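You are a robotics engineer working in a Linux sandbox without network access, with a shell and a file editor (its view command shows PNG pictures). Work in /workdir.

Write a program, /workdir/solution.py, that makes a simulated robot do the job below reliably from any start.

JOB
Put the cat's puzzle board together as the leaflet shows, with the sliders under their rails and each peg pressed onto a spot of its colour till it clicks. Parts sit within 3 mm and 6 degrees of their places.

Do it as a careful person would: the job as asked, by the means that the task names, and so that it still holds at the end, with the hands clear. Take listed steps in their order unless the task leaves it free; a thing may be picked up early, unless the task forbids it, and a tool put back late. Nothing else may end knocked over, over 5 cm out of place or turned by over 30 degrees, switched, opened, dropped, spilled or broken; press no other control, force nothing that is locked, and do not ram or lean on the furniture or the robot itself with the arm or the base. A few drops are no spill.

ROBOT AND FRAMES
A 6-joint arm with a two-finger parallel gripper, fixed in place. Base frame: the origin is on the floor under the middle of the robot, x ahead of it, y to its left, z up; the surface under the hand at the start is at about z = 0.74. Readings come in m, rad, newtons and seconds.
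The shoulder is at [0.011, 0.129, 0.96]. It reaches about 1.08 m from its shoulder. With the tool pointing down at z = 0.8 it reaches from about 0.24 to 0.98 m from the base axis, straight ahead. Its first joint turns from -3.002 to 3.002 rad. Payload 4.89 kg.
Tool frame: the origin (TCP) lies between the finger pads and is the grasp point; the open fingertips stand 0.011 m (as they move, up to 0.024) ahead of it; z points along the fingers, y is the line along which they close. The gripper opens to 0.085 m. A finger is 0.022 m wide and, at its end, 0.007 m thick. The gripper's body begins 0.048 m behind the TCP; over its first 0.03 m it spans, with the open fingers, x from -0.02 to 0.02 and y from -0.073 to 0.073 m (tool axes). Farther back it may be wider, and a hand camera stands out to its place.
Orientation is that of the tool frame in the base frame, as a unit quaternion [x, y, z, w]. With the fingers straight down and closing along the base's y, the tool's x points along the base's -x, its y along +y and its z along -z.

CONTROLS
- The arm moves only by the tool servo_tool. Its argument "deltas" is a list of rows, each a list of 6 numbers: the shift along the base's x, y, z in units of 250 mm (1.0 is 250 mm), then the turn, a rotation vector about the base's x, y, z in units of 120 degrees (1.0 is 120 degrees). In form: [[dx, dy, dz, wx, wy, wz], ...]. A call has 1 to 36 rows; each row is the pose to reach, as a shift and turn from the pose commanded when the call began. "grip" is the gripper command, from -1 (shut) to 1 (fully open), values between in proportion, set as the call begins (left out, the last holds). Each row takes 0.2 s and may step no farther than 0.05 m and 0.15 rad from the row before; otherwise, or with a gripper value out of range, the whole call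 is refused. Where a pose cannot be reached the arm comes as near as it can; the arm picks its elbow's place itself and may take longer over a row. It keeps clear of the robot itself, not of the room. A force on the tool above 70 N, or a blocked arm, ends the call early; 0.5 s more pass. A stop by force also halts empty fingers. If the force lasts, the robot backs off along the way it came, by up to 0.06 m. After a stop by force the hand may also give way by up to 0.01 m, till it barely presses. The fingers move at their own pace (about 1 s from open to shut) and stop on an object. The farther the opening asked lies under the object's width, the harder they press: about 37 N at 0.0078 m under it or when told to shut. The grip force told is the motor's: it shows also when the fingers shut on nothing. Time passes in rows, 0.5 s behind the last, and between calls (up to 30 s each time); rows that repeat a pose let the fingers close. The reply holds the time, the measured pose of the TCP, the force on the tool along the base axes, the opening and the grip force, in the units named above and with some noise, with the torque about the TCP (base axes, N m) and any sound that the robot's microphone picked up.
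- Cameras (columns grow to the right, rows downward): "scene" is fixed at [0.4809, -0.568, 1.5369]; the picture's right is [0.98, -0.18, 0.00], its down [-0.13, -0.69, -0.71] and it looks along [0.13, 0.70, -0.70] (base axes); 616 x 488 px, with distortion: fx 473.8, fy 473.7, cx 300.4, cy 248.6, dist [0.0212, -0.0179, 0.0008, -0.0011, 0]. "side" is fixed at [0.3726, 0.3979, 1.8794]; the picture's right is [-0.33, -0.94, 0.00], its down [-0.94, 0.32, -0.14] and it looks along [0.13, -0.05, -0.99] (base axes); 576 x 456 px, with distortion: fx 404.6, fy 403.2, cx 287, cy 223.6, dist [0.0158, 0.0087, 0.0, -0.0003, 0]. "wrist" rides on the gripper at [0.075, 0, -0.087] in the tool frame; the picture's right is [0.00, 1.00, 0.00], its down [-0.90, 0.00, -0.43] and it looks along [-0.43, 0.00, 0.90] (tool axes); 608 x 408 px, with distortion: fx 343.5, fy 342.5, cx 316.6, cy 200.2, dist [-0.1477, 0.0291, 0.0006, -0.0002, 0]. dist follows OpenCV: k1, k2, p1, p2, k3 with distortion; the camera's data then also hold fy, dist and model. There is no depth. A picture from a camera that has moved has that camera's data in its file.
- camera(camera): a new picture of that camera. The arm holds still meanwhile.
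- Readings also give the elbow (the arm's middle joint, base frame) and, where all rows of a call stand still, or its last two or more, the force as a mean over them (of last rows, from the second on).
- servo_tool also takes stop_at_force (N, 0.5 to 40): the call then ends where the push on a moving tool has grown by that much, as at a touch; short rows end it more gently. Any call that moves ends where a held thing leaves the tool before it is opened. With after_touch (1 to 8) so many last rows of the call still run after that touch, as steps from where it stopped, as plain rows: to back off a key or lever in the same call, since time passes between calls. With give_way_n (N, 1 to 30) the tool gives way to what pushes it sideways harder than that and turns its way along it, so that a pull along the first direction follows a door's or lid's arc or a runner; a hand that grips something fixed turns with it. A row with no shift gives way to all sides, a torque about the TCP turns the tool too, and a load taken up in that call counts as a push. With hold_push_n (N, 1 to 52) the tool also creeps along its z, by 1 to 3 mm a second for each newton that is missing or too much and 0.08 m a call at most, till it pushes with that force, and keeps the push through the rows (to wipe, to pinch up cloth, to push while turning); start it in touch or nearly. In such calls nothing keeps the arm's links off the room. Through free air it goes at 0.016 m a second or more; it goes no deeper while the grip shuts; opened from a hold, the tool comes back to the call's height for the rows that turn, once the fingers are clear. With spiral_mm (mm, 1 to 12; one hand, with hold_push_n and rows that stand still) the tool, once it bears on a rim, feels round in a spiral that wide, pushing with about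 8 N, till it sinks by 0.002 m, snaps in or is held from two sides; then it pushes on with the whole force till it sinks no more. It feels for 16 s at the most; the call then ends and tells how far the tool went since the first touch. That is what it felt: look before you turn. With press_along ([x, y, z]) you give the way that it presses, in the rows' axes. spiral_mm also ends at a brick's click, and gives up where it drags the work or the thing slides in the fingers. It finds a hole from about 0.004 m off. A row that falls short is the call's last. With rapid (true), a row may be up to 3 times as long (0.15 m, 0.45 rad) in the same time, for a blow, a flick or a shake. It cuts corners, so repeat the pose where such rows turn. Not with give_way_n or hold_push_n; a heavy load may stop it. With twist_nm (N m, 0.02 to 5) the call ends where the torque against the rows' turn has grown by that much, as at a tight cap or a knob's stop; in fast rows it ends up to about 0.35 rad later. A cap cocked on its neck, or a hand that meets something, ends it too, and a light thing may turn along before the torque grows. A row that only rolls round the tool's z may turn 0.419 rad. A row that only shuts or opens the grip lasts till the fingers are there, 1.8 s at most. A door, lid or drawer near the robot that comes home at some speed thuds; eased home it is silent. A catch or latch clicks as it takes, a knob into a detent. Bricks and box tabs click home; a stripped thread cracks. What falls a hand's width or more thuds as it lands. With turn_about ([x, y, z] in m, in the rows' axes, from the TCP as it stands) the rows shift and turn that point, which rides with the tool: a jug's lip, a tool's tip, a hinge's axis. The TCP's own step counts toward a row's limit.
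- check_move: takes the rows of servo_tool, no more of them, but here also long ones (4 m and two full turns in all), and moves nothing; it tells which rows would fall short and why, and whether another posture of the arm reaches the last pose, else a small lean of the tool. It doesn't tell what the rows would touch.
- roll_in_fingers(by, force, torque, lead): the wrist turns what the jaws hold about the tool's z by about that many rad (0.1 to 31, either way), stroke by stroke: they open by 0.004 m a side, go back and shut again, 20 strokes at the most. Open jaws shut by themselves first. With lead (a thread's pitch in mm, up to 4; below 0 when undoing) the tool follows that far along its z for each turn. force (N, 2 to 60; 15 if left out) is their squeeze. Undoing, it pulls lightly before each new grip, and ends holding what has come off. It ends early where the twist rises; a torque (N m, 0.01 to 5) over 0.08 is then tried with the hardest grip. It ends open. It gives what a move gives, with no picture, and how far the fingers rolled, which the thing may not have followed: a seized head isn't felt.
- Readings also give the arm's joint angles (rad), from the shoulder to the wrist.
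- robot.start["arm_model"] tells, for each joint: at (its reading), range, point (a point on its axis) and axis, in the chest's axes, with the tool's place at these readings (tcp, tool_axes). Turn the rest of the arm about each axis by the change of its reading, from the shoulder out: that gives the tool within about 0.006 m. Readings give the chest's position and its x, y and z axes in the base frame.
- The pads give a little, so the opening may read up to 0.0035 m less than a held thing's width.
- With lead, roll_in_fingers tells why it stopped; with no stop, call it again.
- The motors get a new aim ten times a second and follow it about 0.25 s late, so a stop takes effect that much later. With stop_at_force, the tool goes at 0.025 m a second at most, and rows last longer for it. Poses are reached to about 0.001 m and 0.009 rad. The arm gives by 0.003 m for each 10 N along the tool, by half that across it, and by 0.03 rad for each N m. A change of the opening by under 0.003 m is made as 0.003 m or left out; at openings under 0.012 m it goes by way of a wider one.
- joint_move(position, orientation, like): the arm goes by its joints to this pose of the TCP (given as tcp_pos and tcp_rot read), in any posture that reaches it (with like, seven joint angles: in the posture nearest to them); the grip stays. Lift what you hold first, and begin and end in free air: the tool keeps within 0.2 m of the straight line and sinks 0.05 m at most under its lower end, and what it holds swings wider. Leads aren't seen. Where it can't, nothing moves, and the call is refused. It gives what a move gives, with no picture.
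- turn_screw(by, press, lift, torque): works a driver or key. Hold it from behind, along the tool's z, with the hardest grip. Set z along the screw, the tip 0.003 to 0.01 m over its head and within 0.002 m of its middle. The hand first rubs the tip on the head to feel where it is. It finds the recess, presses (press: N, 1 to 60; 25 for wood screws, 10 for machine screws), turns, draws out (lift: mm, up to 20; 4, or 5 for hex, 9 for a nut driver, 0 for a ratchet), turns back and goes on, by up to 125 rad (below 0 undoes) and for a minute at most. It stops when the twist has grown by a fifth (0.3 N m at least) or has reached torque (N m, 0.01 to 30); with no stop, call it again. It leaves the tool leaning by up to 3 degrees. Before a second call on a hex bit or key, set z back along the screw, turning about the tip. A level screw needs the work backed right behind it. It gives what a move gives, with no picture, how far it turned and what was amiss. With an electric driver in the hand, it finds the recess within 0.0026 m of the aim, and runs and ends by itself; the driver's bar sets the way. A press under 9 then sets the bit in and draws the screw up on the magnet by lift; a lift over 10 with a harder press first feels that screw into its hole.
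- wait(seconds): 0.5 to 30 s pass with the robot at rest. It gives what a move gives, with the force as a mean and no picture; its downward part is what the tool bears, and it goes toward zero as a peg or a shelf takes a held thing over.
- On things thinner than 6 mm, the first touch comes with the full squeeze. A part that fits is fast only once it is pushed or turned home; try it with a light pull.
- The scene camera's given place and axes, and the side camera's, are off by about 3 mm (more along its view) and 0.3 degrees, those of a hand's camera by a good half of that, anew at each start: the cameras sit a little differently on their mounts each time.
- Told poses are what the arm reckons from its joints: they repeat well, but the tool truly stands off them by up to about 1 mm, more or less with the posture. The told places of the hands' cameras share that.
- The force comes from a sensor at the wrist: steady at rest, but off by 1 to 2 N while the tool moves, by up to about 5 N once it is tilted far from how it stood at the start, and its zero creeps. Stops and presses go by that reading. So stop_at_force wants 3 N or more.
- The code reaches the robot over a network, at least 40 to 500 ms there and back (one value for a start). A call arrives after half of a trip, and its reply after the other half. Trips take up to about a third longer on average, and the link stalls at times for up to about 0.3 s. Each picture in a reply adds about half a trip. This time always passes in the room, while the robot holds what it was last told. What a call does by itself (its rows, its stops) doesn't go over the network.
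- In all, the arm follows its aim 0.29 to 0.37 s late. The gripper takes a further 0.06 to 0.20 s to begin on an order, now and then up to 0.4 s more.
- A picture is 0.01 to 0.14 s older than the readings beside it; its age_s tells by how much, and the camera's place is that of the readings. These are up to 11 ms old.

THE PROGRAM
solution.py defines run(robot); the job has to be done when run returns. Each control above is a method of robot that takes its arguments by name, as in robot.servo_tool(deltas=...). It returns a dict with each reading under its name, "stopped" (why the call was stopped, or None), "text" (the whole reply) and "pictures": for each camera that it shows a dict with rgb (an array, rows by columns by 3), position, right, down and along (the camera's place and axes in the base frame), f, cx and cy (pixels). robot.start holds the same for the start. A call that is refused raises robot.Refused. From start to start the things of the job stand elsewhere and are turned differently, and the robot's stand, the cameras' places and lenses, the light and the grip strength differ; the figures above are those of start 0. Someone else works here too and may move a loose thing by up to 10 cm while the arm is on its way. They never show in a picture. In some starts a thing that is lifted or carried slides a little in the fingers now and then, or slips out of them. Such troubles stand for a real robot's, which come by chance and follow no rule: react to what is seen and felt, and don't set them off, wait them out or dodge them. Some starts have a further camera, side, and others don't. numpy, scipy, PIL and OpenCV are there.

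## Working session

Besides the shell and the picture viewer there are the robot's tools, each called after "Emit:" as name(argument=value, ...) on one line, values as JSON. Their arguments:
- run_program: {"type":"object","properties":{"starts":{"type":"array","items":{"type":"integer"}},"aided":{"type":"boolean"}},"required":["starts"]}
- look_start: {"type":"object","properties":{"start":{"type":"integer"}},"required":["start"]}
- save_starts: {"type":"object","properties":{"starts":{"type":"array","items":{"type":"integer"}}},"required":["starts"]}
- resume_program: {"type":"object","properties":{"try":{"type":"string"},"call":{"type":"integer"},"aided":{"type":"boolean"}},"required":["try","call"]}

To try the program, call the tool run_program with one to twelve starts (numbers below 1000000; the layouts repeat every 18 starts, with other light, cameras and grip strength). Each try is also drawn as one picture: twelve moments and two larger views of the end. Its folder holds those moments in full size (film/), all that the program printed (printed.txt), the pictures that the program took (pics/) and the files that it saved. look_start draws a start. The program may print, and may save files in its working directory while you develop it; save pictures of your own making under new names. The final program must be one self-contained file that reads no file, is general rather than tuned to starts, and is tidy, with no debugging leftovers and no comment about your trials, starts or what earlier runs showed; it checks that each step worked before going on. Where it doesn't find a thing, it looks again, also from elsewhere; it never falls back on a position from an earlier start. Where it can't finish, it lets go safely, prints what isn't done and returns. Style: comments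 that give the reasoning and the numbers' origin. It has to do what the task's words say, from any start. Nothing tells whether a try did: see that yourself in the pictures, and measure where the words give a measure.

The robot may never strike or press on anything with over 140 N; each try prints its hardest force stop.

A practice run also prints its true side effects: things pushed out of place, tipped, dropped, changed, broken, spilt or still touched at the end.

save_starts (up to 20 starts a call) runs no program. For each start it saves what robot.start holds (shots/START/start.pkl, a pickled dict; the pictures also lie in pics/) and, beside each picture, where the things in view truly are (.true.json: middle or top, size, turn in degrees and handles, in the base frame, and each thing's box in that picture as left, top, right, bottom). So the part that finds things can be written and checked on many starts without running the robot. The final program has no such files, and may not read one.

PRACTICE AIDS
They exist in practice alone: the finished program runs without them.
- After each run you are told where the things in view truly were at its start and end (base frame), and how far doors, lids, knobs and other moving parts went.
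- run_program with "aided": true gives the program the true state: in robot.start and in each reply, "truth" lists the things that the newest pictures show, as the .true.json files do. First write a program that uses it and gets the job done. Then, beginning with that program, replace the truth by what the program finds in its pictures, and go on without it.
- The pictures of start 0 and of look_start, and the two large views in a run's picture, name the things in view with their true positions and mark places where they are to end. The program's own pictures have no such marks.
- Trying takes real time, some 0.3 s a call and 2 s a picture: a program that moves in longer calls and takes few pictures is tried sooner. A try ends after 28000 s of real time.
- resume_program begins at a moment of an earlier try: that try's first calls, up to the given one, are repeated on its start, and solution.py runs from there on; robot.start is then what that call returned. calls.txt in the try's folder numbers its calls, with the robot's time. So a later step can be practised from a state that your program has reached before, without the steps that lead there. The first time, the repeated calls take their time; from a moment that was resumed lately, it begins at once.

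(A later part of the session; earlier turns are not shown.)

```bash
cd /workdir/dev; cat src/d_world.py
```

```text
# ---------------------------------------------------------------- what is where
# Maps cover all that the arm reaches ahead of it; their rows run along x, their columns along y.

MAP_CORNER, MAP_SPAN, CELL = np.array([0.2, -1.1]), np.array([1.2, 2.2]), 4 * MM
FLOOR = np.stack(np.meshgrid(*[c + (np.arange(round(s / CELL)) + 0.5) * CELL for c, s in zip(MAP_CORNER, MAP_SPAN)],
                             [TABLE], indexing="ij"), -1)[:, :, 0]
FROM_BASE, REACH = np.linalg.norm(FLOOR[..., :2], axis=2), 1.13  # the shoulder's 1.08 m, counted from the base
SPACE = FLOOR[::2, ::2, None] + np.outer(np.arange(12, 120, 8), EZ) * MM  # up to a drum on top of the uprights
TUMBLES = Rotation.random(250, random_state=0).as_matrix()  # any turn is within some 25 degrees of one of these


def shares(labels, *colours):
    """Among the views that see a spot, the share that show one of these colours there."""
    return (np.isin(labels, colours).sum(0) / np.maximum((labels != UNSEEN).sum(0), 1)).astype(np.float32)


def bare_table(labels):
    """Where any view shows the table's green, less specks."""
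    return cv2.morphologyEx((labels == BENCH).any(0).astype(np.uint8), cv2.MORPH_OPEN, disc(2))


def largest_blob(mask):
    """The largest patch in a map, not counting what is thinner than three cells."""
    _, blobs = cv2.connectedComponents(cv2.morphologyEx(mask.astype(np.uint8), cv2.MORPH_OPEN, disc(1)))
    return blobs == 1 + np.bincount(blobs.ravel(), minlength=2)[1:].argmax()


def best_match(pattern, degrees):
    """Slides and turns a pattern over maps. pattern(x, y), in mm, lists (map, region, weight); the
    score is the weighted sum of each map's mean over its region. Returns the best score and pose."""
    steps = np.arange(-63, 64) * CELL / MM
    u, v = np.meshgrid(steps, steps, indexing="ij")
    best = (-np.inf, None)
    for angle in np.asarray(degrees) * DEG:
        c, s = np.cos(angle), np.sin(angle)
        score = sum(cv2.filter2D(values, -1, region * np.float32(weight / region.sum()), borderType=cv2.BORDER_CONSTANT)
                    for values, region, weight in pattern(c * u + s * v, c * v - s * u))
        if score.max() > best[0]:
            best = score.max(), pose(FLOOR.reshape(-1, 3)[score.argmax()], turn(EZ * angle))
    return best


def find_board(views):
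    """Rough pose of the board, or None: pale wood with dark rails along one side, on the green table."""
    labels = np.array([view.colours_at(FLOOR + EZ * BOARD_TOP * MM) for view in views])
    wood, brown, bench = shares(labels, WOOD), shares(labels, BROWN), shares(labels, BENCH)

    def pattern(x, y):
        top, around = (abs(x) < 160) & (abs(y) < 100), (abs(x) < 180) & (abs(y) < 120)
        track = (x > -156) & (x < MOUTH_X) & (abs(y - TRACK_Y) < 30)
        return [(wood - bench, top & ~track, 1), (brown, track & (abs(y - TRACK_Y) > 15), 0.5),
                (bench - wood, around & ~top, 1)]

    score, T = best_match(pattern, range(0, 360, 3))
    return T if score > 1.1 else None  # 2.5 would be a perfect match; a bare edge of a wooden top stays under 1


def fit_new_part(kinds, spots, pictures, solids, aloft=None):
    """The part of one of these kinds that best explains a patch of its colour, or None.

    spots: where it may lie flat; aloft: where else its middle may be, at any tilt.
    pictures: for each view its labels, less whatever is explained already.
    """
    own, views = kinds[0].own, list(pictures)
    worth = own - 2.0 * np.isin(np.arange(len(own)), (BENCH, WOOD))  # other colours may be things in front

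    def areas(kind, T):
        pieces = [apply(T, piece) for piece in kind.pieces]
        return sum(np.bincount(labels[view.paint(pieces)], minlength=len(own)) * view.pixel_size(T[:3, 3]) ** 2
                   for view, labels in pictures.items())

    def best_guesses(stances, spots, count):
        guesses, spots = [], spots[::1 + len(spots) // 200]
        for kind, poses in stances:
            points = apply(np.array(poses), kind.probes)[:, None] + spots[:, None]
            score = sum(worth[view.read(labels, view.project(points))].sum(-1) for view, labels in pictures.items())
            guesses += [(kind, shifted(poses[k], spots[score[k].argmax()])) for k in np.argsort(-score.max(1))[:count]]
        return sorted(guesses, key=lambda guess: -areas(*guess) @ worth)[:6]

    def best_fit(guesses, spread):
        fits = [(kind, *fit_part(kind, T, views, solids, spread)) for kind, T in guesses]
        return max(fits, key=lambda fit: fit[2] * max(areas(*fit[:2]) @ worth, 0))

    guesses = best_guesses([(kind, [kind.lying(a, np.zeros(3)) for a in kind.headings(axes, 30)])
                            for kind in kinds for axes in kind.rests], spots, 6)
    fit = best_fit(guesses, FLAT)
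    if len(views) > 1 and fit[2] < 0.75:
        # It may lean on something; views from several sides tell.
        if aloft is not None:
            guesses += best_guesses([(kind, [pose(-a @ kind.middle, a) for a in TUMBLES]) for kind in kinds], aloft, 30)
        leaning = best_fit([(kind, fit_part(kind, T, views, solids, FREE)[0]) for kind, T in guesses], FREE)
        fit = leaning if leaning[2] > fit[2] + 0.12 else fit
    kind, T, agreement = fit
    area = areas(kind, T)
    whole = any(np.mean(view.colours_at(apply(T, kind.probes)) != UNSEEN) > 0.9 for view in views)
    note("new", kind.name, T, agreement, area[own].sum() / max(area[1:].sum(), 1e-9), whole)
    return Part(kind, T) if whole and agreement > 0.6 and area[own].sum() > 0.6 * area[1:].sum() else None


class Part:
    def __init__(self, kind, T, place=None):
        self.kind, self.pose = kind, T
        self.place = place  # its place on the board, once it is there

    @property
    def pieces(self):
        return [apply(self.pose, piece) for piece in self.kind.pieces]

    @property
    def middle(self):
        return apply(self.pose, self.kind.middle)


class World:
    """The table, the board, the leaflet and the parts, as last seen."""

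    def __init__(self):
        self.board = self.leaflet = None
        self.parts = []
        self.held = None  # the one of them that is in the jaws
        self.filled = set()  # the places into which a part has been felt or heard to go
        self.failed = []  # poses of the tool at which a move went wrong
        self.table = np.zeros(FLOOR.shape[:2], bool)
        self.tall = np.zeros(FLOOR.shape[:2], bool)  # where things stand that don't belong to the job

    def pieces(self):
        return [piece for part in self.parts for piece in part.pieces]

    def solids(self, without=None):
        parts = [(part.pose, part.kind.planes) for part in self.parts if part is not without]
        return [(self.board, BOARD_PLANES)] + parts

    def missing(self):
        return [kind for kind in KINDS
                if sum(part.kind is kind for part in self.parts) < sum(place.kind is kind for place in PLACES)]

    def open_places(self):
        return [place for place in PLACES if not any(part.place is place for part in self.parts)]

    def fill(self, place, part):
        part.place, part.pose = place, self.board @ place.pose
        self.filled.add(place)

    def on_board(self, points):
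        return distance_to(BOARD_PLANES[:1], apply(inverse(self.board), points) * (1, 1, 0) + EZ * MM) < 0

    def in_track(self, part):
        """Whether this is a slider that has got under the rails, so that it must not be lifted."""
        x, y, z = apply(inverse(self.board), part.pose[:3, 3]) / MM
        return part.kind in SLIDERS and -160 < x < MOUTH_X + 26 and abs(y - TRACK_Y) < 6 and abs(z - BOARD_TOP) < 4

    def find_leaflet(self, views):
        """Finds the leaflet's white foot, with bare table before and beside it. It is loose, too."""
        labels = np.array([view.colours_at(FLOOR) for view in views])
        bench, paper = bare_table(labels).astype(np.float32), shares(labels, *PAPER) * ~self.on_board(FLOOR)

        def pattern(x, y):
            band, card = (x > 0) & (x < 60), abs(y) < 210
            return [(paper - bench, band & card, 1), (bench, (x < 0) & (x > -30) & card, 1),
                    (bench, band & (y > 210) & (y < 240), 0.5), (bench, band & (y < -210) & (y > -240), 0.5)]

        score, T = best_match(pattern, range(-60, 61))
        if score > 2.3:  # 3 would be perfect; the table's edge before a wall gives 2
            self.leaflet = fit_leaflet(T, views, self.solids())

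    def map_table(self, views):
        """Finds the table's outline, the leaflet and other tall things, from views all over the table."""
        self.find_leaflet(views)
        labels = np.array([view.colours_at(FLOOR) for view in views])
        bare = bare_table(labels)
        cells = np.argwhere(largest_blob(shares(labels, BENCH) > 0.6))[:, ::-1].astype(np.int32)
        self.table = cv2.fillConvexPoly(np.zeros_like(bare), cv2.convexHull(cells), 1) > 0
        frame = cv2.fillConvexPoly(np.zeros_like(bare), np.int32(cv2.boxPoints(cv2.minAreaRect(cells))), 1) > 0
        covered = frame & (bare == 0)
        for T, planes in (self.board, BOARD_PLANES), (self.leaflet, LEAFLET_PLANES):
            if T is not None:
                covered &= distance_to(planes, apply(inverse(T), FLOOR + EZ * MM)) > 10 * MM
        # No part covers a patch 7 cm across.
        self.tall = cv2.morphologyEx(covered.astype(np.uint8), cv2.MORPH_OPEN, disc(8)) > 0
        # The wall and other people's tables begin behind and beside this one.
        beyond = cv2.dilate(frame.astype(np.uint8), disc(25)) == 0
        self.tall |= beyond & (FLOOR[..., 0] > FLOOR[self.table][:, 0].min())

    def track_board(self, views):
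        """Fits the board to views of it. It is loose: pushes shift it a little, and someone may move it further."""
        T, agreement, count = fit_board(self.board, views, self.pieces())
        note("board", "", T, self.board, agreement, count)
        if agreement < 0.6 and len(views) > 1:
            for rough in self.board, find_board(views):
                if rough is not None and agreement < 0.6:
                    carried = [apply(rough @ inverse(self.board), piece)
                               for part in self.parts if part.place for piece in part.pieces]
                    T, agreement, _ = fit_board(rough, views, carried, reaches=(14, 8, 5, 3))
        if agreement >= 0.6:
            for part in self.parts:
                if part.place:
                    part.pose = T @ inverse(self.board) @ part.pose
            self.board = T
        elif count >= 40:  # with fewer edge points, too little of it shows to tell
            raise Trouble("the board is no longer where it was")

    def update(self, views):
        """Brings the loose parts up to date with new pictures; someone may have moved them."""
        _, agreement, count = fit_board(self.board, views, self.pieces())
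        if agreement < 0.4 and count >= 100:  # a glimpse from afar can only tell of a gross move
            raise Trouble("the board is no longer where it was")
        for part in [part for part in self.parts if not part.place and part is not self.held]:
            probes, solids = apply(part.pose, part.kind.probes), self.solids(without=part)
            seeing = [view for view in views if np.mean(view.colours_at(probes) != UNSEEN) > 0.7]
            near = [view for view in seeing if view.pixel_size(part.middle) < 0.9 * MM or len(seeing) > 1]
            if near:
                T, agreement = fit = fit_part(part.kind, part.pose, near, solids)
                if len(near) > 1 and agreement < 0.8 and self.on_board(part.middle) and not self.in_track(part):
                    T, agreement = better(fit, fit_leaning(part.kind, T, near, solids))
                    note("leaning", part.kind.name, T, fit[1], agreement)
                part.pose = T if agreement > 0.5 else part.pose
                probes = apply(part.pose, part.kind.probes)
            ground = (BENCH, WOOD) if self.on_board(part.middle) else BENCH  # a peg's sheen may look like wood
            bare = [np.isin(view.colours_at(probes), ground) & ~view.hidden(probes, solids) for view in seeing]
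            sunk = self.on_board(part.middle) and part.middle[2] < TABLE + BOARD_TOP * MM
            if sunk or (seeing and np.mean(bare) > 0.3):
                note("gone", part.kind.name, part.pose, np.mean(bare or 0))
                self.parts.remove(part)
        self.search(views)

    def presence(self, part, views):
        """The share of a part's crown that shows its colour, or None unless two near views have it in sight."""
        crown, solids, own = apply(part.pose, part.kind.crown), self.solids(without=part), part.kind.own
        found = []
        for view in views:
            labels = view.colours_at(crown)[~view.hidden(crown, solids)]
            # Deep shade tells nothing; nor does a neighbour's bright colour, which swallows any sliver beside it.
            labels = labels[own[labels] | np.isin(labels, (BENCH, WOOD, BROWN, WHITE, GREY))]
            if len(labels) > 0.4 * len(crown):
                found.append(own[labels].mean())
        note("presence " + part.kind.name, np.round(np.array(found) * 100))
        return np.mean(found) if len(found) > 1 else None

    def stand_off(self, part, views):
        """Where a part that is at its place really is, how well that fits, and whether it is out of its seat
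        by more than the 3 mm and 6 degrees that the task allows.

        In a slot or track it can't tilt much, so the fits only shift it, starting both from the seat and from
        where it would be stuck; a cup or cover may also lean. A drum rolls; with an end on a horn it is 8 mm up.
        """
        def best_fit(leeway, outs):
            spread = np.array([leeway, leeway, leeway * (kind not in SLIDERS), 10 * DEG * (kind in DRUMS), 0, 0])
            starts = [shifted(turned(seat.pose, seat.pose[:3, 0] * roll * DEG, seat.middle), way * out)
                      for roll in ((0, 20, 40) if kind in DRUMS else (0,)) for out in outs]
            return max((fit_part(kind, T, views, self.solids(without=part), spread, axes=self.board[:3, :3])
                        for T in starts), key=lambda fit: fit[1])

        kind, seat = part.kind, Part(part.kind, self.board @ part.place.pose)
        way = self.board[:3, :3] @ unit(part.place.way)
        stuck = 6 * MM if kind in SLIDERS else 8 * MM if kind in DRUMS else part.place.way[2]
        home, away = best_fit(0.3 * MM, [0]), best_fit(4 * MM, [0, stuck])
        if kind in (CUP, COVER) and home[1] < 0.8:
            away = better(away, fit_leaning(kind, away[0], views, self.solids(without=part)))
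        T, agreement = better(home, away)
        out = (apply(T, kind.middle) - seat.middle) @ way
        note("judge", kind.name, inverse(self.board) @ T, inverse(self.board) @ seat.pose, agreement, out / MM)
        leans = kind not in DRUMS and T[2, 2] < np.cos(6 * DEG)
        return T, agreement, leans or (abs(out) if kind in SLIDERS else out) > 3 * MM

    def check_mouth(self, cup, views):
        """Turns a cup's pose round if its mouth is at the other end, which its outline can't tell.
        The open end's rim is 1.7 or more times as bright as the inside, while the closed end is evenly white."""
        votes, solids = 0, self.solids(without=cup)
        for view, z in product(views, (0, CUP.height / MM)):
            rim, inside = (apply(cup.pose, lathe(*[(r, z) for r in radii])) for radii in ((21.3,), (5, 10, 15)))
            end = np.vstack([rim, inside])
            facing = unit(rim.mean(0) - cup.middle) @ unit(view.eye[:3, 3] - rim.mean(0)) > np.cos(50 * DEG)
            if facing and np.all(view.colours_at(end) != UNSEEN) and not view.hidden(end, solids).any():
                outer, inner = (view.read(view.rgb.mean(2), view.project(points)) for points in (rim, inside))
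                hollow = np.median(outer) > 1.3 * np.percentile(inner, 20)
                if np.mean(CUP.own[view.colours_at(rim if hollow else inside)]) > 0.7:  # else something lies on it
                    votes += 1 if hollow == (z == 0) else -1
        note("mouth", votes)
        if votes > 0:
            cup.place, cup.pose = None, turned(cup.pose, cup.pose[:3, 0] * np.pi, cup.middle)

    def check_seat(self, part, views, fell=False):
        """Takes a part off its place if near views show that it is gone, lies askew or stands out.

        One that may have fallen there has to prove that it sits; one that was felt going in stays unless
        the views speak against it. A peg's click says more about its seat than a picture.
        """
        kind, views = part.kind, [view for view in views if view.pixel_size(part.middle) < 1.2 * MM]
        presence = self.presence(part, views)
        if presence is None and not fell:
            return
        if presence is not None and presence > (0.7 if fell else 0.25 if kind in PEGS else 0.55):
            T, agreement, out = (part.pose, 1, False) if kind in PEGS else self.stand_off(part, views)
            if out and agreement > (0.35 if kind in SLIDERS else 0.6):
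                part.place, part.pose = None, T
                return
            # Drums, cups and covers are in plain sight; if their outline doesn't fit, they lie askew.
            half_hidden = not fell and kind not in (*DRUMS, CUP, COVER)
            if (agreement > 0.42 and not out) or (agreement <= 0.42 and half_hidden):
                if kind is CUP:
                    self.check_mouth(part, views)
                return
        part.place = None
        self.parts.remove(part)

    def review_board(self, views):
        """Checks the board and all that sits in it."""
        self.track_board(views)
        # A part that is unaccounted for may be at its place. If it only fell there, it is put in once more by hand.
        for place in self.open_places():
            part = Part(place.kind, self.board @ place.pose, place)
            vacant = all(np.linalg.norm(other.middle - part.middle) > 12 * MM for other in self.parts)
            if vacant and place.kind in self.missing():
                self.parts.append(part)
                self.check_seat(part, views, fell=True)
                if place not in self.filled:
                    part.place = None
        if not self.missing():  # else the missing part may be lying on top of others
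            for part in [part for part in self.parts if part.place]:
                self.check_seat(part, views)

    def search(self, views):
        """Adds the parts that the pictures show and that aren't known yet."""
        leaflet = [] if self.leaflet is None else [apply(self.leaflet, LEAFLET[0])]
        inland = cv2.erode(self.table.astype(np.uint8), disc(3)) > 0  # the shade along its edge looks like a pin
        area = inland & ~self.tall & (FROM_BASE < REACH + 0.05)
        self.search_table(area, views, leaflet + [apply(self.board, piece) for piece in BOARD[:4]])
        if len(views) > 1:
            # A part that has rolled against the leaflet shows in front of the card's lowest few cm.
            upper = [piece + self.leaflet[:3, 0] * 25 * MM for piece in leaflet]
            for kind in self.missing():
                self.search_space(kind, area[::2, ::2], views, upper)
        for part in self.parts:
            if part.kind is CUP and not part.place and part is not self.held:
                self.check_mouth(part, views)

    def search_table(self, area, views, scenery):
        """Colour by colour, fits parts to the patches of the table on which most views agree."""
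        pictures = {view: np.where(view.paint(self.pieces() + scenery, grow=2) | view.fingers, UNSEEN, view.labels)
                    for view in views}
        pixels = {view: view.project(FLOOR[area] + EZ * 5 * MM) for view in views}
        for colours in dict.fromkeys(tuple(kind.colours) for kind in KINDS[::-1]):  # a cup's grey inside is no pin
            kinds, untried = [kind for kind in KINDS if tuple(kind.colours) == colours], area.astype(np.uint8)
            while True:
                labels = np.array([view.read(pictures[view], pixels[view]) for view in views])
                votes = untried.copy()
                votes[area] &= shares(labels, *colours) > 0.55
                blob = largest_blob(votes)
                if not blob.any():
                    break
                untried[blob] = 0
                seeing = {view: pictures[view] for view, row in zip(views, labels)
                          if np.isin(row[blob[area]], colours).any()}
                part = fit_new_part(kinds, FLOOR[blob], seeing, self.solids())
                if part:
                    self.parts.append(part)
                    untried[blob] = 1  # the rest of the patch may be a second part
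                    for view in views:
                        pictures[view][view.paint(part.pieces, grow=2)] = UNSEEN

    def search_space(self, kind, area, views, scenery):
        """Looks above the table for a missing part: it may have fallen on the board or lodged between other parts."""
        dull = kind in (PIN, UPRIGHT, CUP, COVER)  # rails, holes and shadows look like these
        alike = [piece for part in self.parts if dull or part.kind is kind for piece in part.pieces]
        alike += scenery + [apply(self.board, piece) for piece in (MARKS if dull else SPOTS)]
        pictures = {view: np.where(view.paint(alike, grow=2) | view.fingers |
                                   view.paint(self.pieces(), grow=2) & ~kind.own[view.labels], UNSEEN, view.labels)
                    for view in views}
        labels = np.array([view.read(pictures[view], view.project(SPACE[area])) for view in views])
        votes = np.zeros(SPACE.shape[:3], bool)
        votes[area] = (shares(labels, *kind.colours) > 0.7) & (kind.own[labels].sum(0) > 1)
        blobs = label(votes)[0]
        sizes = np.bincount(blobs.ravel())[1:]
        for k in np.argsort(-sizes)[:3]:
            if sizes[k] < 6:  # the smallest part fills 18 cells
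                return
            aloft = SPACE[blobs == k + 1]
            spots = np.unique(np.c_[aloft[:, :2], TABLE + self.on_board(aloft) * BOARD_TOP * MM], axis=0)
            seeing = {view: pictures[view] for view in views if kind.own[view.colours_at(aloft)].any()}
            part = fit_new_part([kind], spots, seeing, self.solids(), aloft)
            if part:
                self.parts.append(part)
                return


class Relief:
    """The height of whatever stands on each square mm, spread sideways by three margins.

    What is above this relief can also come straight down from higher up.
    """
    TIGHT, ROOMY, WIDE = range(3)  # margins of 2, 8 and 48 mm: for fingers, for the hand, for the arm's links

    def __init__(self, world, without=()):
        def heights(points, cell):
            grid = np.zeros(np.rint(MAP_SPAN / cell).astype(int), np.int16)
            np.maximum.at(grid, self.cells(points, grid), np.rint((points[:, 2] - TABLE) / MM).astype(np.int16))
            return grid

        big = cv2.dilate(world.tall * np.int16(270), disc(1))  # as high as the leaflet, the tallest thing about
        if world.leaflet is not None:
            # Coarse cells bring the card forward by up to their width, which would box in a part at its foot.
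            card = heights(apply(world.leaflet, LEAFLET_SKIN + EX * CELL), CELL)
            big = np.maximum(big, cv2.morphologyEx(card, cv2.MORPH_CLOSE, disc(2)))
        skins = [apply(part.pose, part.kind.skin) for part in world.parts if part not in (*without, world.held)]
        skins.append(np.zeros((0, 3)) if world.board is None else apply(world.board, BOARD_SKIN))
        fine = heights(np.vstack(skins), MM)
        fine = np.maximum(fine, cv2.resize(big, fine.shape[::-1], interpolation=cv2.INTER_NEAREST))
        tight = cv2.dilate(fine, disc(2))
        self.maps = [tight, cv2.dilate(tight, disc(6)), cv2.dilate(tight[2::4, 2::4].copy(), disc(12))]

    @staticmethod
    def cells(points, grid):
        return tuple(np.clip((points[..., k] - MAP_CORNER[k]) * (n / MAP_SPAN[k]), 0, n - 1).astype(np.int32)
                     for k, n in enumerate(grid.shape))

    def headroom(self, points, margin):
        """How far the lowest of these points is above the relief."""
        grid = self.maps[margin]
        return (points[..., 2] - grid[self.cells(points, grid)] * MM).min(-1) - TABLE
```

```bash
cd /workdir/dev; cat src/e_arm.py src/f_plan.py
```

```text
# ---------------------------------------------------------------- the arm

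class Linkage:
    """The arm's kinematics, from its model in robot.start. Joints 2 to 4 are parallel, so there is
    a closed form; the posture is the one that the arm starts in, with the elbow up."""

    def __init__(self, start):
        model, real = start["arm_model"], [0, 1, 3, 4, 5, 6]  # the third of the seven readings never moves
        chest = np.array(start["chest position"], float)
        self.at, self.limits = np.array(model["at"])[real], np.array(model["range"])[real]
        self.points, self.axes = np.array(model["point"])[real] + chest, unit(np.array(model["axis"])[real])
        self.home = pose(model["tcp"] + chest, Rotation.from_matrix(np.array(model["tool_axes"]).T).as_matrix())
        links = np.diff(self.points, axis=0)
        self.upper, self.fore = np.linalg.norm(np.cross(links[1:3], self.axes[1]), axis=1)
        self.aside, self.wrist = links[:4].sum(0) @ self.axes[1], -links[4] @ self.axes[4]
        self.hand = (self.home[:3, 3] - self.points[4]) @ self.axes[5]
        self.zero = 0
        self.zero = self.at - self.solve(self.home)[0]

    def solve(self, T):
        """For tool poses: the joint angles, the reach to spare (below 0: too far), and points along
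        the middle of the forearm and the wrist."""
        def dot(a, b):
            return np.sum(a * b, -1)

        x, y, z = (T[..., :3, k] for k in range(3))
        last = T[..., :3, 3] - z * self.hand - self.points[0]
        away = np.maximum(np.hypot(last[..., 0], last[..., 1]), self.aside)
        q1 = np.arctan2(last[..., 1], last[..., 0]) - np.arcsin(self.aside / away)
        out = np.stack([np.cos(q1), np.sin(q1), 0 * q1], -1)
        side = np.cross(EZ, out)
        fifth = unit(np.cross(side, z))
        first = last + fifth * self.wrist
        r, h = dot(first, out), first[..., 2]
        cosine = (r * r + h * h - self.upper ** 2 - self.fore ** 2) / (2 * self.upper * self.fore)
        q3 = np.arccos(np.clip(cosine, -1, 1))
        q2 = np.arctan2(r, h) - np.arctan2(self.fore * np.sin(q3), self.upper + self.fore * np.cos(q3))
        q4 = q2 + q3 + np.arctan2(-fifth[..., 2], -dot(fifth, out))
        angles = np.stack([q1, q2, q3, q4, np.arccos(dot(z, side)), np.arctan2(-dot(y, fifth), dot(x, fifth))], -1)
        elbow = self.upper * (out * np.sin(q2)[..., None] + EZ * np.cos(q2)[..., None])
        bend = first - side * self.aside
        # Each of the wrist's housings stands out some 4 cm behind its joint.
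        tubes = [(elbow, bend, 14), (bend - side * 0.04, first, 7), (first + fifth * 0.04, last, 6)]
        links = np.concatenate([np.linspace(a, b, n, axis=-2) for a, b, n in tubes], -2)
        return angles + self.zero, self.upper + self.fore - np.hypot(r, h), links + self.points[0]

    def tool(self, angles):
        T = self.home
        for axis, point, change in list(zip(self.axes, self.points, angles - self.at))[::-1]:
            T = turned(T, axis * change, point)
        return T


LINK_RADIUS = 48 * MM  # the wrist's housings, with a few mm to spare
GIVE = 0.4 * MM  # under a push the robot's aim lies deeper than the tool, by about this much a newton


class Arm:
    """Moves the tool to poses in the base frame and keeps the latest readings.

    pose is where the tool is. aim is the pose that the robot was last told, from which rows count;
    friction in the joints leaves the two up to a millimetre apart. load is the upward force on the
    tool, counted from the last reading in free air, since the sensor's zero creeps.
    """

    def __init__(self, robot):
        self.robot, self.linkage = robot, Linkage(robot.start)
        self.clicked, self.tare = False, 0
        self.take(robot.start, self.linkage.home, True)

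    def take(self, reading, asked, stopped):
        self.opening, self.load = reading["opening"], reading["ft_force"][2] - self.tare
        self.clicked |= any(sound in str(reading.get("heard")) for sound in ("snap", "click"))
        read = pose(reading["tcp_pos"], Rotation.from_quat(reading["tcp_rot"]).as_matrix())
        # The reading of the tool's turn is noisy, so the turn asked for stands unless they clearly differ.
        self.pose = pose(read[:3, 3], asked[:3, :3]) if np.linalg.norm(turn_between(asked, read)) < 0.02 else read
        arrived = not stopped and np.linalg.norm(read[:3, 3] - asked[:3, 3]) < 2 * MM
        self.aim = blend(asked, self.pose, 0.3) if arrived else self.pose

    def follow(self, poses, step=0.045, pause=0, opening=None, **options):
        """Goes through the poses in rows of `step` and 0.14 rad at most, just under the robot's limits.
        Returns why it stopped early, or None."""
        rows = [self.aim]
        for T in poses:
            start = rows[-1]
            length, angle = np.linalg.norm(T[:3, 3] - start[:3, 3]), np.linalg.norm(turn_between(start, T))
            count = int(max(length / step, angle / 0.14))
            rows += [blend(start, T, (k + 1) / (count + 1)) for k in range(count + 1)]
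        rows += rows[-1:] * pause
        if opening is not None:
            options["grip"] = float(np.clip(2 * opening / OPEN - 1, -1, 1))
        while len(rows) > 1:
            # A row's turn is a rotation vector from the call's first pose, which holds up to half a turn.
            start, batch = rows[0], rows[1:23]
            deltas = [np.r_[(T[:3, 3] - start[:3, 3]) / 0.25, turn_between(start, T) / (120 * DEG)].tolist()
                      for T in batch]
            try:
                reading = self.robot.servo_tool(deltas=deltas, **options)
            except self.robot.Refused as why:
                raise Trouble(why) from why
            self.take(reading, batch[-1], reading["stopped"])
            if reading["stopped"]:
                return reading["stopped"]
            rows = rows[len(batch):]
        return None

    def move(self, T, **options):
        """Straight to a pose through free air. After a push the robot's aim lies deeper than the tool
        got, so the first tries may fall short."""
        for _ in range(4):
            stopped = self.follow([T], **options)
            if stopped:
                raise Trouble(stopped)
            if np.linalg.norm(self.pose[:3, 3] - T[:3, 3]) < 3 * MM:
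                return
        raise Trouble("the arm doesn't get to its pose")

    def rise(self, height):
        self.move(self.reachable(shifted(self.aim, EZ * height)), step=0.02)

    def feel(self, *poses, force):
        """Slowly through the poses; tells whether something was touched on the way. The sensor is up to 2 N
        off while the tool moves, so 4 to 7 N is as light a touch as can be trusted."""
        stopped = self.follow(poses, step=5 * MM, stop_at_force=force)
        if stopped and "force" not in stopped:
            raise Trouble(stopped)
        return bool(stopped)

    def push(self, force, **options):
        """Presses straight down for two seconds, or as long as the options take."""
        return self.follow([self.aim], pause=9, hold_push_n=force, press_along=[0, 0, -1], **options)

    def ease(self, rise=0):
        """Takes a push off, and rises that much further."""
        if rise or self.load > 4:
            self.follow([shifted(self.aim, EZ * (rise + GIVE * max(self.load, 0)))])

    def is_caught(self):
        """Whether what the jaws hold is down in a hole: raised off its seat, it can't go sideways.
        The loose board, at about 1 kg, stands the 4 N that tell."""
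        self.ease(2.5 * MM)
        start = self.aim
        caught = self.feel(shifted(start, start[:3, 1] * 5 * MM), force=4)
        self.follow([start])
        return caught

    def is_fast(self):
        """Whether what the jaws hold is fixed to the board; if not, it ends up lifted by 20 mm.

        A part that only rubs in its hole comes free within some 5 mm, while the board's weight (5 N at
        the least, at its end) stays on the tool. No part weighs over 1 N.
        """
        self.ease()
        start = self.aim
        clear = self.reachable(shifted(start, EZ * 20 * MM))
        if self.load > -3.5 and not self.feel(clear, force=4) and self.load > -3.5:
            return False
        self.follow([shifted(self.aim, EZ * 9 * MM)], step=3 * MM, pause=2)
        fast = self.load < -3.5
        self.move(start if fast else clear, step=5 * MM)
        return fast

    def set_jaws(self, opening):
        self.follow([self.aim], opening=opening)

    def reachable(self, T):
        """The pose, drawn in towards the base as far as it has to be."""
        for _ in range(3):
            lack = np.maximum(2 * MM - self.linkage.solve(T)[1], 0)
            T = shifted(T, -unit((T[..., :3, 3] - self.linkage.points[0]) * (1, 1, 0)) * lack[..., None])
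        return T

    def lifted(self, T, relief, cloud, gap):
        """Poses raised till the cloud (in the tool frame) and the links pass `gap` above everything."""
        room = np.minimum(relief.headroom(apply(T, cloud), Relief.ROOMY),
                          relief.headroom(self.linkage.solve(T)[2], Relief.WIDE) - LINK_RADIUS + gap)
        return self.reachable(shifted(T, np.maximum(gap - room, 0)[..., None] * EZ))

    def travel(self, goal, relief, cloud, gap=18 * MM, floor=0, step=0.048, **options):
        """Up, across and down to the goal, with the cloud's lowest point at least `floor` over the table.

        The tool goes straight, which keeps it over the table, and turns as the joints would, which
        keeps them off their limits.
        """
        ends = self.linkage.solve(np.array([self.aim, goal]))[0]
        length, angle = np.linalg.norm(goal[:3, 3] - self.aim[:3, 3]), np.abs(ends[1] - ends[0]).max()
        count = int(max(length / 0.04, angle / 0.13)) + 1  # of rows, each checked at four points
        way = np.array([self.linkage.tool(angles) for angles in np.linspace(*ends, 4 * count + 1)])
        way[:, :3, 3] = np.linspace(self.aim[:3, 3], goal[:3, 3], len(way))
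        way[0], way[-1] = self.aim, goal
        way = self.reachable(way)
        lift = np.maximum(self.lifted(way, relief, cloud, gap)[:, 2, 3] - way[:, 2, 3],
                          TABLE + floor - apply(way, cloud)[..., 2].min(1))
        # The arm lags and cuts corners, so it rises a row early; and it doesn't dip between two obstacles.
        lift = maximum_filter1d(lift, 13)
        lift = np.minimum(np.maximum.accumulate(lift), np.maximum.accumulate(lift[::-1])[::-1])
        way = self.reachable(shifted(way, lift[:, None] * EZ))[::4]
        if lift[0] > 2 * MM:
            self.move(way[0], step=0.03)
        stopped = self.follow(way[1:], step=step, **options)
        if stopped:
            raise Trouble(stopped)
        if np.linalg.norm(self.pose[:3, 3] - goal[:3, 3]) > 2 * MM:
            self.move(goal, step=0.03, pause=options.get("pause", 0))
        self.tare, self.load = self.tare + self.load, 0


# ---------------------------------------------------------------- grips and routes

PLAY, LEAST_PLAY = 10 * MM, 4 * MM  # the jaws come over a part this much wider than it is
STEEPEST = 51 * DEG  # with the tool leaning further, the hand or the wrist comes down to the table
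HOVER = 30 * MM  # the last look before a part goes down is from this high
BACK = 70 * MM  # from this far back along the tool the camera has the grip's spot in the middle of its picture


@lru_cache(None)
def hand_clouds(opening_mm):
    """Points on the fingers, close together, and on the rest of the hand, further apart."""
    pieces, _ = hand_shape(opening_mm)
    return skin(pieces[:4], 4 * MM), skin(pieces[4:], 12 * MM)


def hand_cloud(*openings):
    return np.vstack([cloud for opening in openings for cloud in hand_clouds(int(round(min(opening, OPEN) / MM)))])


def on_ends(closing):
    """Whether jaws that close along this line, in a peg's frame, do so within 45 degrees of its axis."""
    return abs(closing[2]) > np.cos(45 * DEG)


def bites(kind):
    """For all ways to hold a part: the pose of the fingertips in its frame, and how far they are past its axis."""
    for height, closing in kind.holds:
        askew, spot = abs(closing[2]) > 0.01, EZ * height * MM
        down = -kind.rests[1][2] if askew else -EZ
        pitches = range(-50, 60, 10) if askew else range(0, 190 if kind.spins else 360, 10)
        if on_ends(closing):
            along = (kind.skin - spot) @ closing
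            spot = spot + closing * (along.max() + along.min()) / 2
        for pitch, depth in product(pitches, np.array((5, 8, 11) if on_ends(closing) else (-2, 2, 6, 10)) * MM):
            z = turn(closing * pitch * DEG) @ down
            x, tips = np.cross(closing, z), spot + z * depth
            if on_ends(closing) and pitch:
                # A leaning pad only gets low enough for a peg's dome with one corner, kept 2 mm over the table.
                low = tips @ down + 11 * MM * abs(x @ down) + 2 * MM - (kind.corners @ down).max()
                tips = tips - x * max(low, 0) / (x @ down)
            yield pose(tips, np.c_[x, closing, z]), height * MM, depth


def under_pads(points, grow):
    """Those of the points, given from the fingertips in the tool's axes, that lie between the pads."""
    return points[(abs(points[:, 0]) < 11 * MM + grow) & (points[:, 2] < grow) & (points[:, 2] > -38 * MM - grow)]


@lru_cache(None)
def grips(kind):
    """The sound ways to hold a part: the tool's poses in the part's frame, the widths and the costs."""
    found = []
    for tips, height, depth in bites(kind):
        closing, points = tips[:3, 1], apply(inverse(tips), kind.skin)
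        askew = abs(closing[2]) > 0.01
        # The same feature has to be between the pads if they land 1.5 mm off.
        least, width, most = (2 * np.abs(under_pads(points, grow * MM)[:, 1]).max(initial=0) for grow in (-1.5, 0, 1.5))
        if most - least > (0.5 * MM if depth < 0 else np.inf if askew else 3 * MM):
            continue
        # A pad's edge on the slope of a peg would shoot it away, so both its ends should be 3 mm inside the pads.
        core = under_pads(points, -3 * MM)[:, 1]
        overhang = on_ends(closing) * (np.ptp(points[:, 1]) - core.max(initial=0) + core.min(initial=0))
        if overhang > 2.5 * MM:
            continue
        width, under = round(width / MM) * MM, under_pads(points, 0)
        points[:, 2] += tip_lead(width)
        if not 0 < width < OPEN - 5 * MM or distance_to(hand(width + 3 * MM)[1][2:], points[::5]).min() < MM:
            continue
        touching = under[np.abs(under[:, 1]) > width / 2 - 1.2 * MM][:, [0, 2]]
        span = np.linalg.norm(np.ptp(touching, axis=0))
        # A long line of contact keeps the part from swinging, and so does a hold near its middle.
        cost = 0.6 * max(0, 1 - span / (20 * MM)) + (0.1 * MM / depth if depth > 0 else 0.6)
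        cost += 3 * abs(height - kind.middle[2])
        # Held askew across its body, it may turn in the jaws, the more so the nearer to the fingertips it is.
        cost += askew * (1 + abs(closing[2] * closing[1]) * (1 if on_ends(closing) else 4 - depth / (5 * MM)))
        cost += overhang / (2 * MM)
        tool = shifted(tips, -tips[:3, 2] * tip_lead(width))
        found += [(tool @ pose(axes=turn(EZ * roll)), width, cost) for roll in (0, np.pi)]
    return tuple(np.array(column) for column in zip(*found))


def makeshift_grips(part):
    """As grips(), for a part that has lodged where those don't fit: any level pinch that should hold as it lies.
    Rubber pads hold on faces that slope by up to some 30 degrees."""
    found = []
    for angle, pitch in product(range(0, 180, 15), (0, -20, 20, -40, 40)):
        closing = heading(angle * DEG)
        z = turn(closing * pitch * DEG) @ -EZ
        frame = pose(part.middle, np.c_[np.cross(closing, z), closing, z])
        body = apply(inverse(frame) @ part.pose, part.kind.skin)
        for along, depth in product(np.arange(-30, 31, 6) * MM, np.arange(-18, 13, 3) * MM):
            points = body - (along, 0, depth)
            core, under, wide = (under_pads(points, grow * MM) for grow in (-2, 0, 2))
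            if len(core) < 20 or points[:, 2].min() < -36 * MM:  # nothing may reach behind the pads
                continue
            low, high = under[:, 1].min(), under[:, 1].max()
            slope = max(wide[:, 1].max() - core[:, 1].max(), core[:, 1].min() - wide[:, 1].min()) / (4 * MM)
            left, right = (under[abs(under[:, 1] - side) < 0.7 * MM, ::2] for side in (low, high))
            skew = np.linalg.norm(left[:, None] - right, axis=2).min() / (high - low + MM)
            # The fingers come straight down, past all that is above them.
            passed = max(np.abs(under_pads(points - frame[2, :3] * drop * MM, 0)[:, 1] - (low + high) / 2).max(initial=0)
                         for drop in range(0, 40, 8))
            width = round((high - low) / MM) * MM
            if max(slope, skew) < 0.6 and passed < width / 2 + MM and 8 * MM < width < OPEN - 5 * MM:
                tool = inverse(part.pose) @ frame @ pose((along, (low + high) / 2, depth - tip_lead(width)))
                cost = 2 * (slope + skew) + abs(np.mean(np.r_[left, right][:, 0]) + along) / (30 * MM)
                found += [(tool @ pose(axes=turn(EZ * roll)), width, cost) for roll in (0, np.pi)]
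    return tuple(np.array(column) for column in zip(*found))


Move = namedtuple("Move", "cost grip width play start end last")  # start and end are the part's poses
REGRIP = 2.0  # the cost of setting a part down on the way, against that of an awkward grip


class Planner:
    """Finds a chain of grips and rests on the table that gets a part to its place.

    The costs only rank the choices: a comfortable grip costs about 0.5, one that leans far or has little
    room 1 to 2, and whatever would collide or is out of reach is infinite.
    """

    def __init__(self, linkage, world, part, play=PLAY, without=()):
        """without: parts to leave out of account."""
        self.linkage, self.world, self.kind, self.part, self.play = linkage, world, part.kind, part, play
        self.relief = Relief(world, without=[part, *without])
        self.grips, self.widths, self.own_costs = grips(part.kind)

    def move(self, cost, k, start, end, last):
        return Move(cost, self.grips[k], self.widths[k], self.play, start, end, last) if np.isfinite(cost) else None

    def tool_costs(self, tools, widths, slant):
        """How awkward each tool pose is, with the jaws round a thing that wide; infinite if it can't be done.
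        `slant` is how far (rad) the line between the jaws may be from level."""
        costs = np.full(len(tools), np.inf)
        level = np.flatnonzero((-tools[:, 2, 2] > np.cos(STEEPEST)) & (abs(tools[:, 2, 1]) < slant))
        angles, spare, links = self.linkage.solve(tools[level])
        limits = self.linkage.limits
        fine = (spare > 3 * MM) & np.all((angles > limits[:, 0] + 0.12) & (angles < limits[:, 1] - 0.12), 1)
        fine &= self.relief.headroom(links, Relief.WIDE) > LINK_RADIUS
        costs[level[fine]] = (0.6 * np.arccos(np.minimum(-tools[level, 2, 2], 1)) ** 2 + 4 * abs(tools[level, 2, 1]) +
                              0.04 * abs(angles[:, 5]) + 0.5 * np.maximum(1 - spare / 0.03, 0) ** 2)[fine]
        for T in self.world.failed:  # within 3 cm and 26 degrees, a try might well fail the same way again
            costs += (np.linalg.norm(tools[:, :3, 3] - T[:3, 3], axis=1) < 0.03) & (
                np.sum(tools[:, :3, :3] * T[:3, :3], (1, 2)) > 2.8)
        for width in np.unique(widths):
            shut, wide = (hand_clouds(int(round(min(w, OPEN) / MM))) for w in (width, width + self.play))
            fingers = np.vstack([shut[0], wide[0]])
            rows = np.flatnonzero(np.isfinite(costs) & (widths == width))
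            room = self.relief.headroom(apply(tools[rows], fingers), Relief.TIGHT)
            # The fingers feel their way down, so at a pinch they may graze the table.
            costs[rows] += np.select([room < 0, room < 1.2 * MM], [np.inf, 1.5])
            for cloud, gap, penalty in (wide[1], 4 * MM, np.inf), (fingers, 1.2 * MM, 0.4):
                rows = rows[np.isfinite(costs[rows])]
                costs[rows[self.relief.headroom(apply(tools[rows], cloud), Relief.ROOMY) < gap]] += penalty
        return costs

    def options(self, T, usable=True, shifts=(np.zeros(3),), slant=0.06):
        """Per grip the least cost of holding the part at pose T, or at one that looks the same, and that pose.
        The cost is the worst over the shifts that the part goes through there."""
        alike = T @ self.kind.alike
        tools = (alike[:, None] @ self.grips)
        usable = np.broadcast_to(usable, tools.shape[:2])
        costs = np.full(usable.shape, np.inf)
        widths = np.broadcast_to(self.widths, usable.shape)[usable]
        costs[usable] = np.max([self.tool_costs(shifted(tools[usable], by), widths, slant) for by in shifts], 0)
        return costs.min(0), alike[costs.argmin(0)]

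    def free_spots(self, towards):
        """Spots with room all round, well within reach and away from the table's edge (a peg that falls
        over rolls in an arc some 15 cm across), best first."""
        free = self.world.table & (self.relief.maps[Relief.TIGHT][2::4, 2::4] == 0)
        room, inland = (distance_transform_edt(mask) * CELL for mask in (free, self.world.table))
        detour = sum(np.linalg.norm(FLOOR - point, axis=2) for point in (self.part.middle, towards))
        score = np.minimum(room, 0.09) - 0.05 * detour - 0.3 * np.maximum(FROM_BASE - 0.78, 0)
        score += 0.2 * np.minimum(inland, 0.18)
        score[(room < self.kind.radius + 15 * MM) | (FROM_BASE > 0.92)] = -np.inf
        for _ in range(4):
            if np.isfinite(score.max()):
                spot = FLOOR.reshape(-1, 3)[score.argmax()]
                yield spot
                score[np.linalg.norm(FLOOR - spot, axis=2) < 0.1] = -np.inf

    def move_to_table(self, here, froms, towards, there=None):
        """The best move to a free spot, or None. `here` and `there` are the grips' costs where the
        part is now and, if it is to go on, at its place."""
        kind = self.kind
        slanted = [turn(EY * 40 * DEG), turn(EX * 40 * DEG)][:kind.squat * (2 - kind.spins)]
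        all_axes = [axes for rest in kind.rests for axes in kind.headings(rest, 45)]
        steady, upright = len(all_axes), len(kind.headings(kind.rests[0], 45))
        all_axes += [axes for rest in slanted for axes in kind.headings(rest, 45)]
        for spot in self.free_spots(towards):
            costs, poses = map(np.array, zip(*[self.options(kind.lying(axes, spot)) for axes in all_axes]))
            onward = 0.3 * (np.arange(len(costs)) >= upright)  # the cost from each rest to the end
            if there is not None:
                holding = there
                for _ in range(4):
                    onward = REGRIP + (costs + self.own_costs + holding).min(1)
                    onward[steady:] = onward[:upright].min() + 1
                    holding = np.minimum(there, (costs + onward[:, None]).min(0))
            total = here + costs + onward[:, None]
            rest, k = np.unravel_index(total.argmin(), total.shape)
            if np.isfinite(total[rest, k]):
                return self.move(total[rest, k], k, froms[k], poses[rest, k], False)
        return None

    def move_aside(self, grip, width):
        """A move to a free spot by this one grip, or None. If the grip suits none of the ways in which
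        the part can lie, it is set down at its present tilt and left to settle."""
        self.grips, self.widths, self.own_costs = grip[None], np.array([width]), 0
        T, middle = self.part.pose, self.part.middle
        move = self.move_to_table(0, [T], middle)
        for spot, axes in product(self.free_spots(middle), self.kind.headings(T[:3, :3], 45)):
            end = self.kind.lying(axes, spot)
            move = move or self.move(self.tool_costs(end @ self.grips, self.widths, 0.5)[0], 0, T, end, False)
        return move

    def makeshift_move(self):
        """A move that gets a lodged part out by the best pinch that there is room for, or None."""
        choice = makeshift_grips(self.part)
        if not choice:
            return None
        tools, widths, costs = choice
        costs = costs + self.tool_costs(self.part.pose @ tools, widths, 0.06)
        return self.move_aside(tools[costs.argmin()], widths[costs.argmin()]) if np.isfinite(costs.min()) else None

    def clearing_move(self):
        """A move that gets the part out of the way, or None."""
        here, froms = self.options(self.part.pose, slant=0.5)
        return self.move_to_table(here + self.own_costs, froms, self.part.middle) if np.isfinite(here).any() else None

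    def first_move(self, place):
        """The first move of the cheapest route to a place, or None."""
        goal, way = self.world.board @ place.pose, self.world.board[:3, :3] @ place.way
        shifts = (0 * way, way, way + EZ * HOVER)
        if self.world.in_track(self.part):
            shifts = (0 * way, self.part.pose[:3, 3] - goal[:3, 3])
        # Parts go in from straight above; the tool may lean a little to reach the far side.
        there, tos = self.options(goal, -self.grips[:, 2, 2] > np.cos(21 * DEG), shifts)
        there = there + 3 * (1 + self.grips[:, 2, 2]) ** 0.5
        if self.world.in_track(self.part):
            k = np.argmin(there + self.own_costs)
            start = min(self.part.pose @ self.kind.alike, key=lambda T: np.linalg.norm(turn_between(T, tos[k])))
            return self.move(there[k], k, start, tos[k], True)
        here, froms = self.options(self.part.pose, slant=0.5)
        here = here + self.own_costs
        k = np.argmin(here + there)
        # The tilt of a leaning part is known too roughly to put it in; it had better be set down flat first.
        cost = here[k] + there[k] + (0 if self.kind.is_flat(self.part.pose) else 4 * REGRIP)
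        moves = [self.move(cost, k, froms[k], tos[k], True)]
        if cost > REGRIP and np.isfinite(here).any():
            moves.append(self.move_to_table(here, froms, goal[:3, 3], there))
        return min(filter(None, moves), key=lambda move: move.cost, default=None)
```

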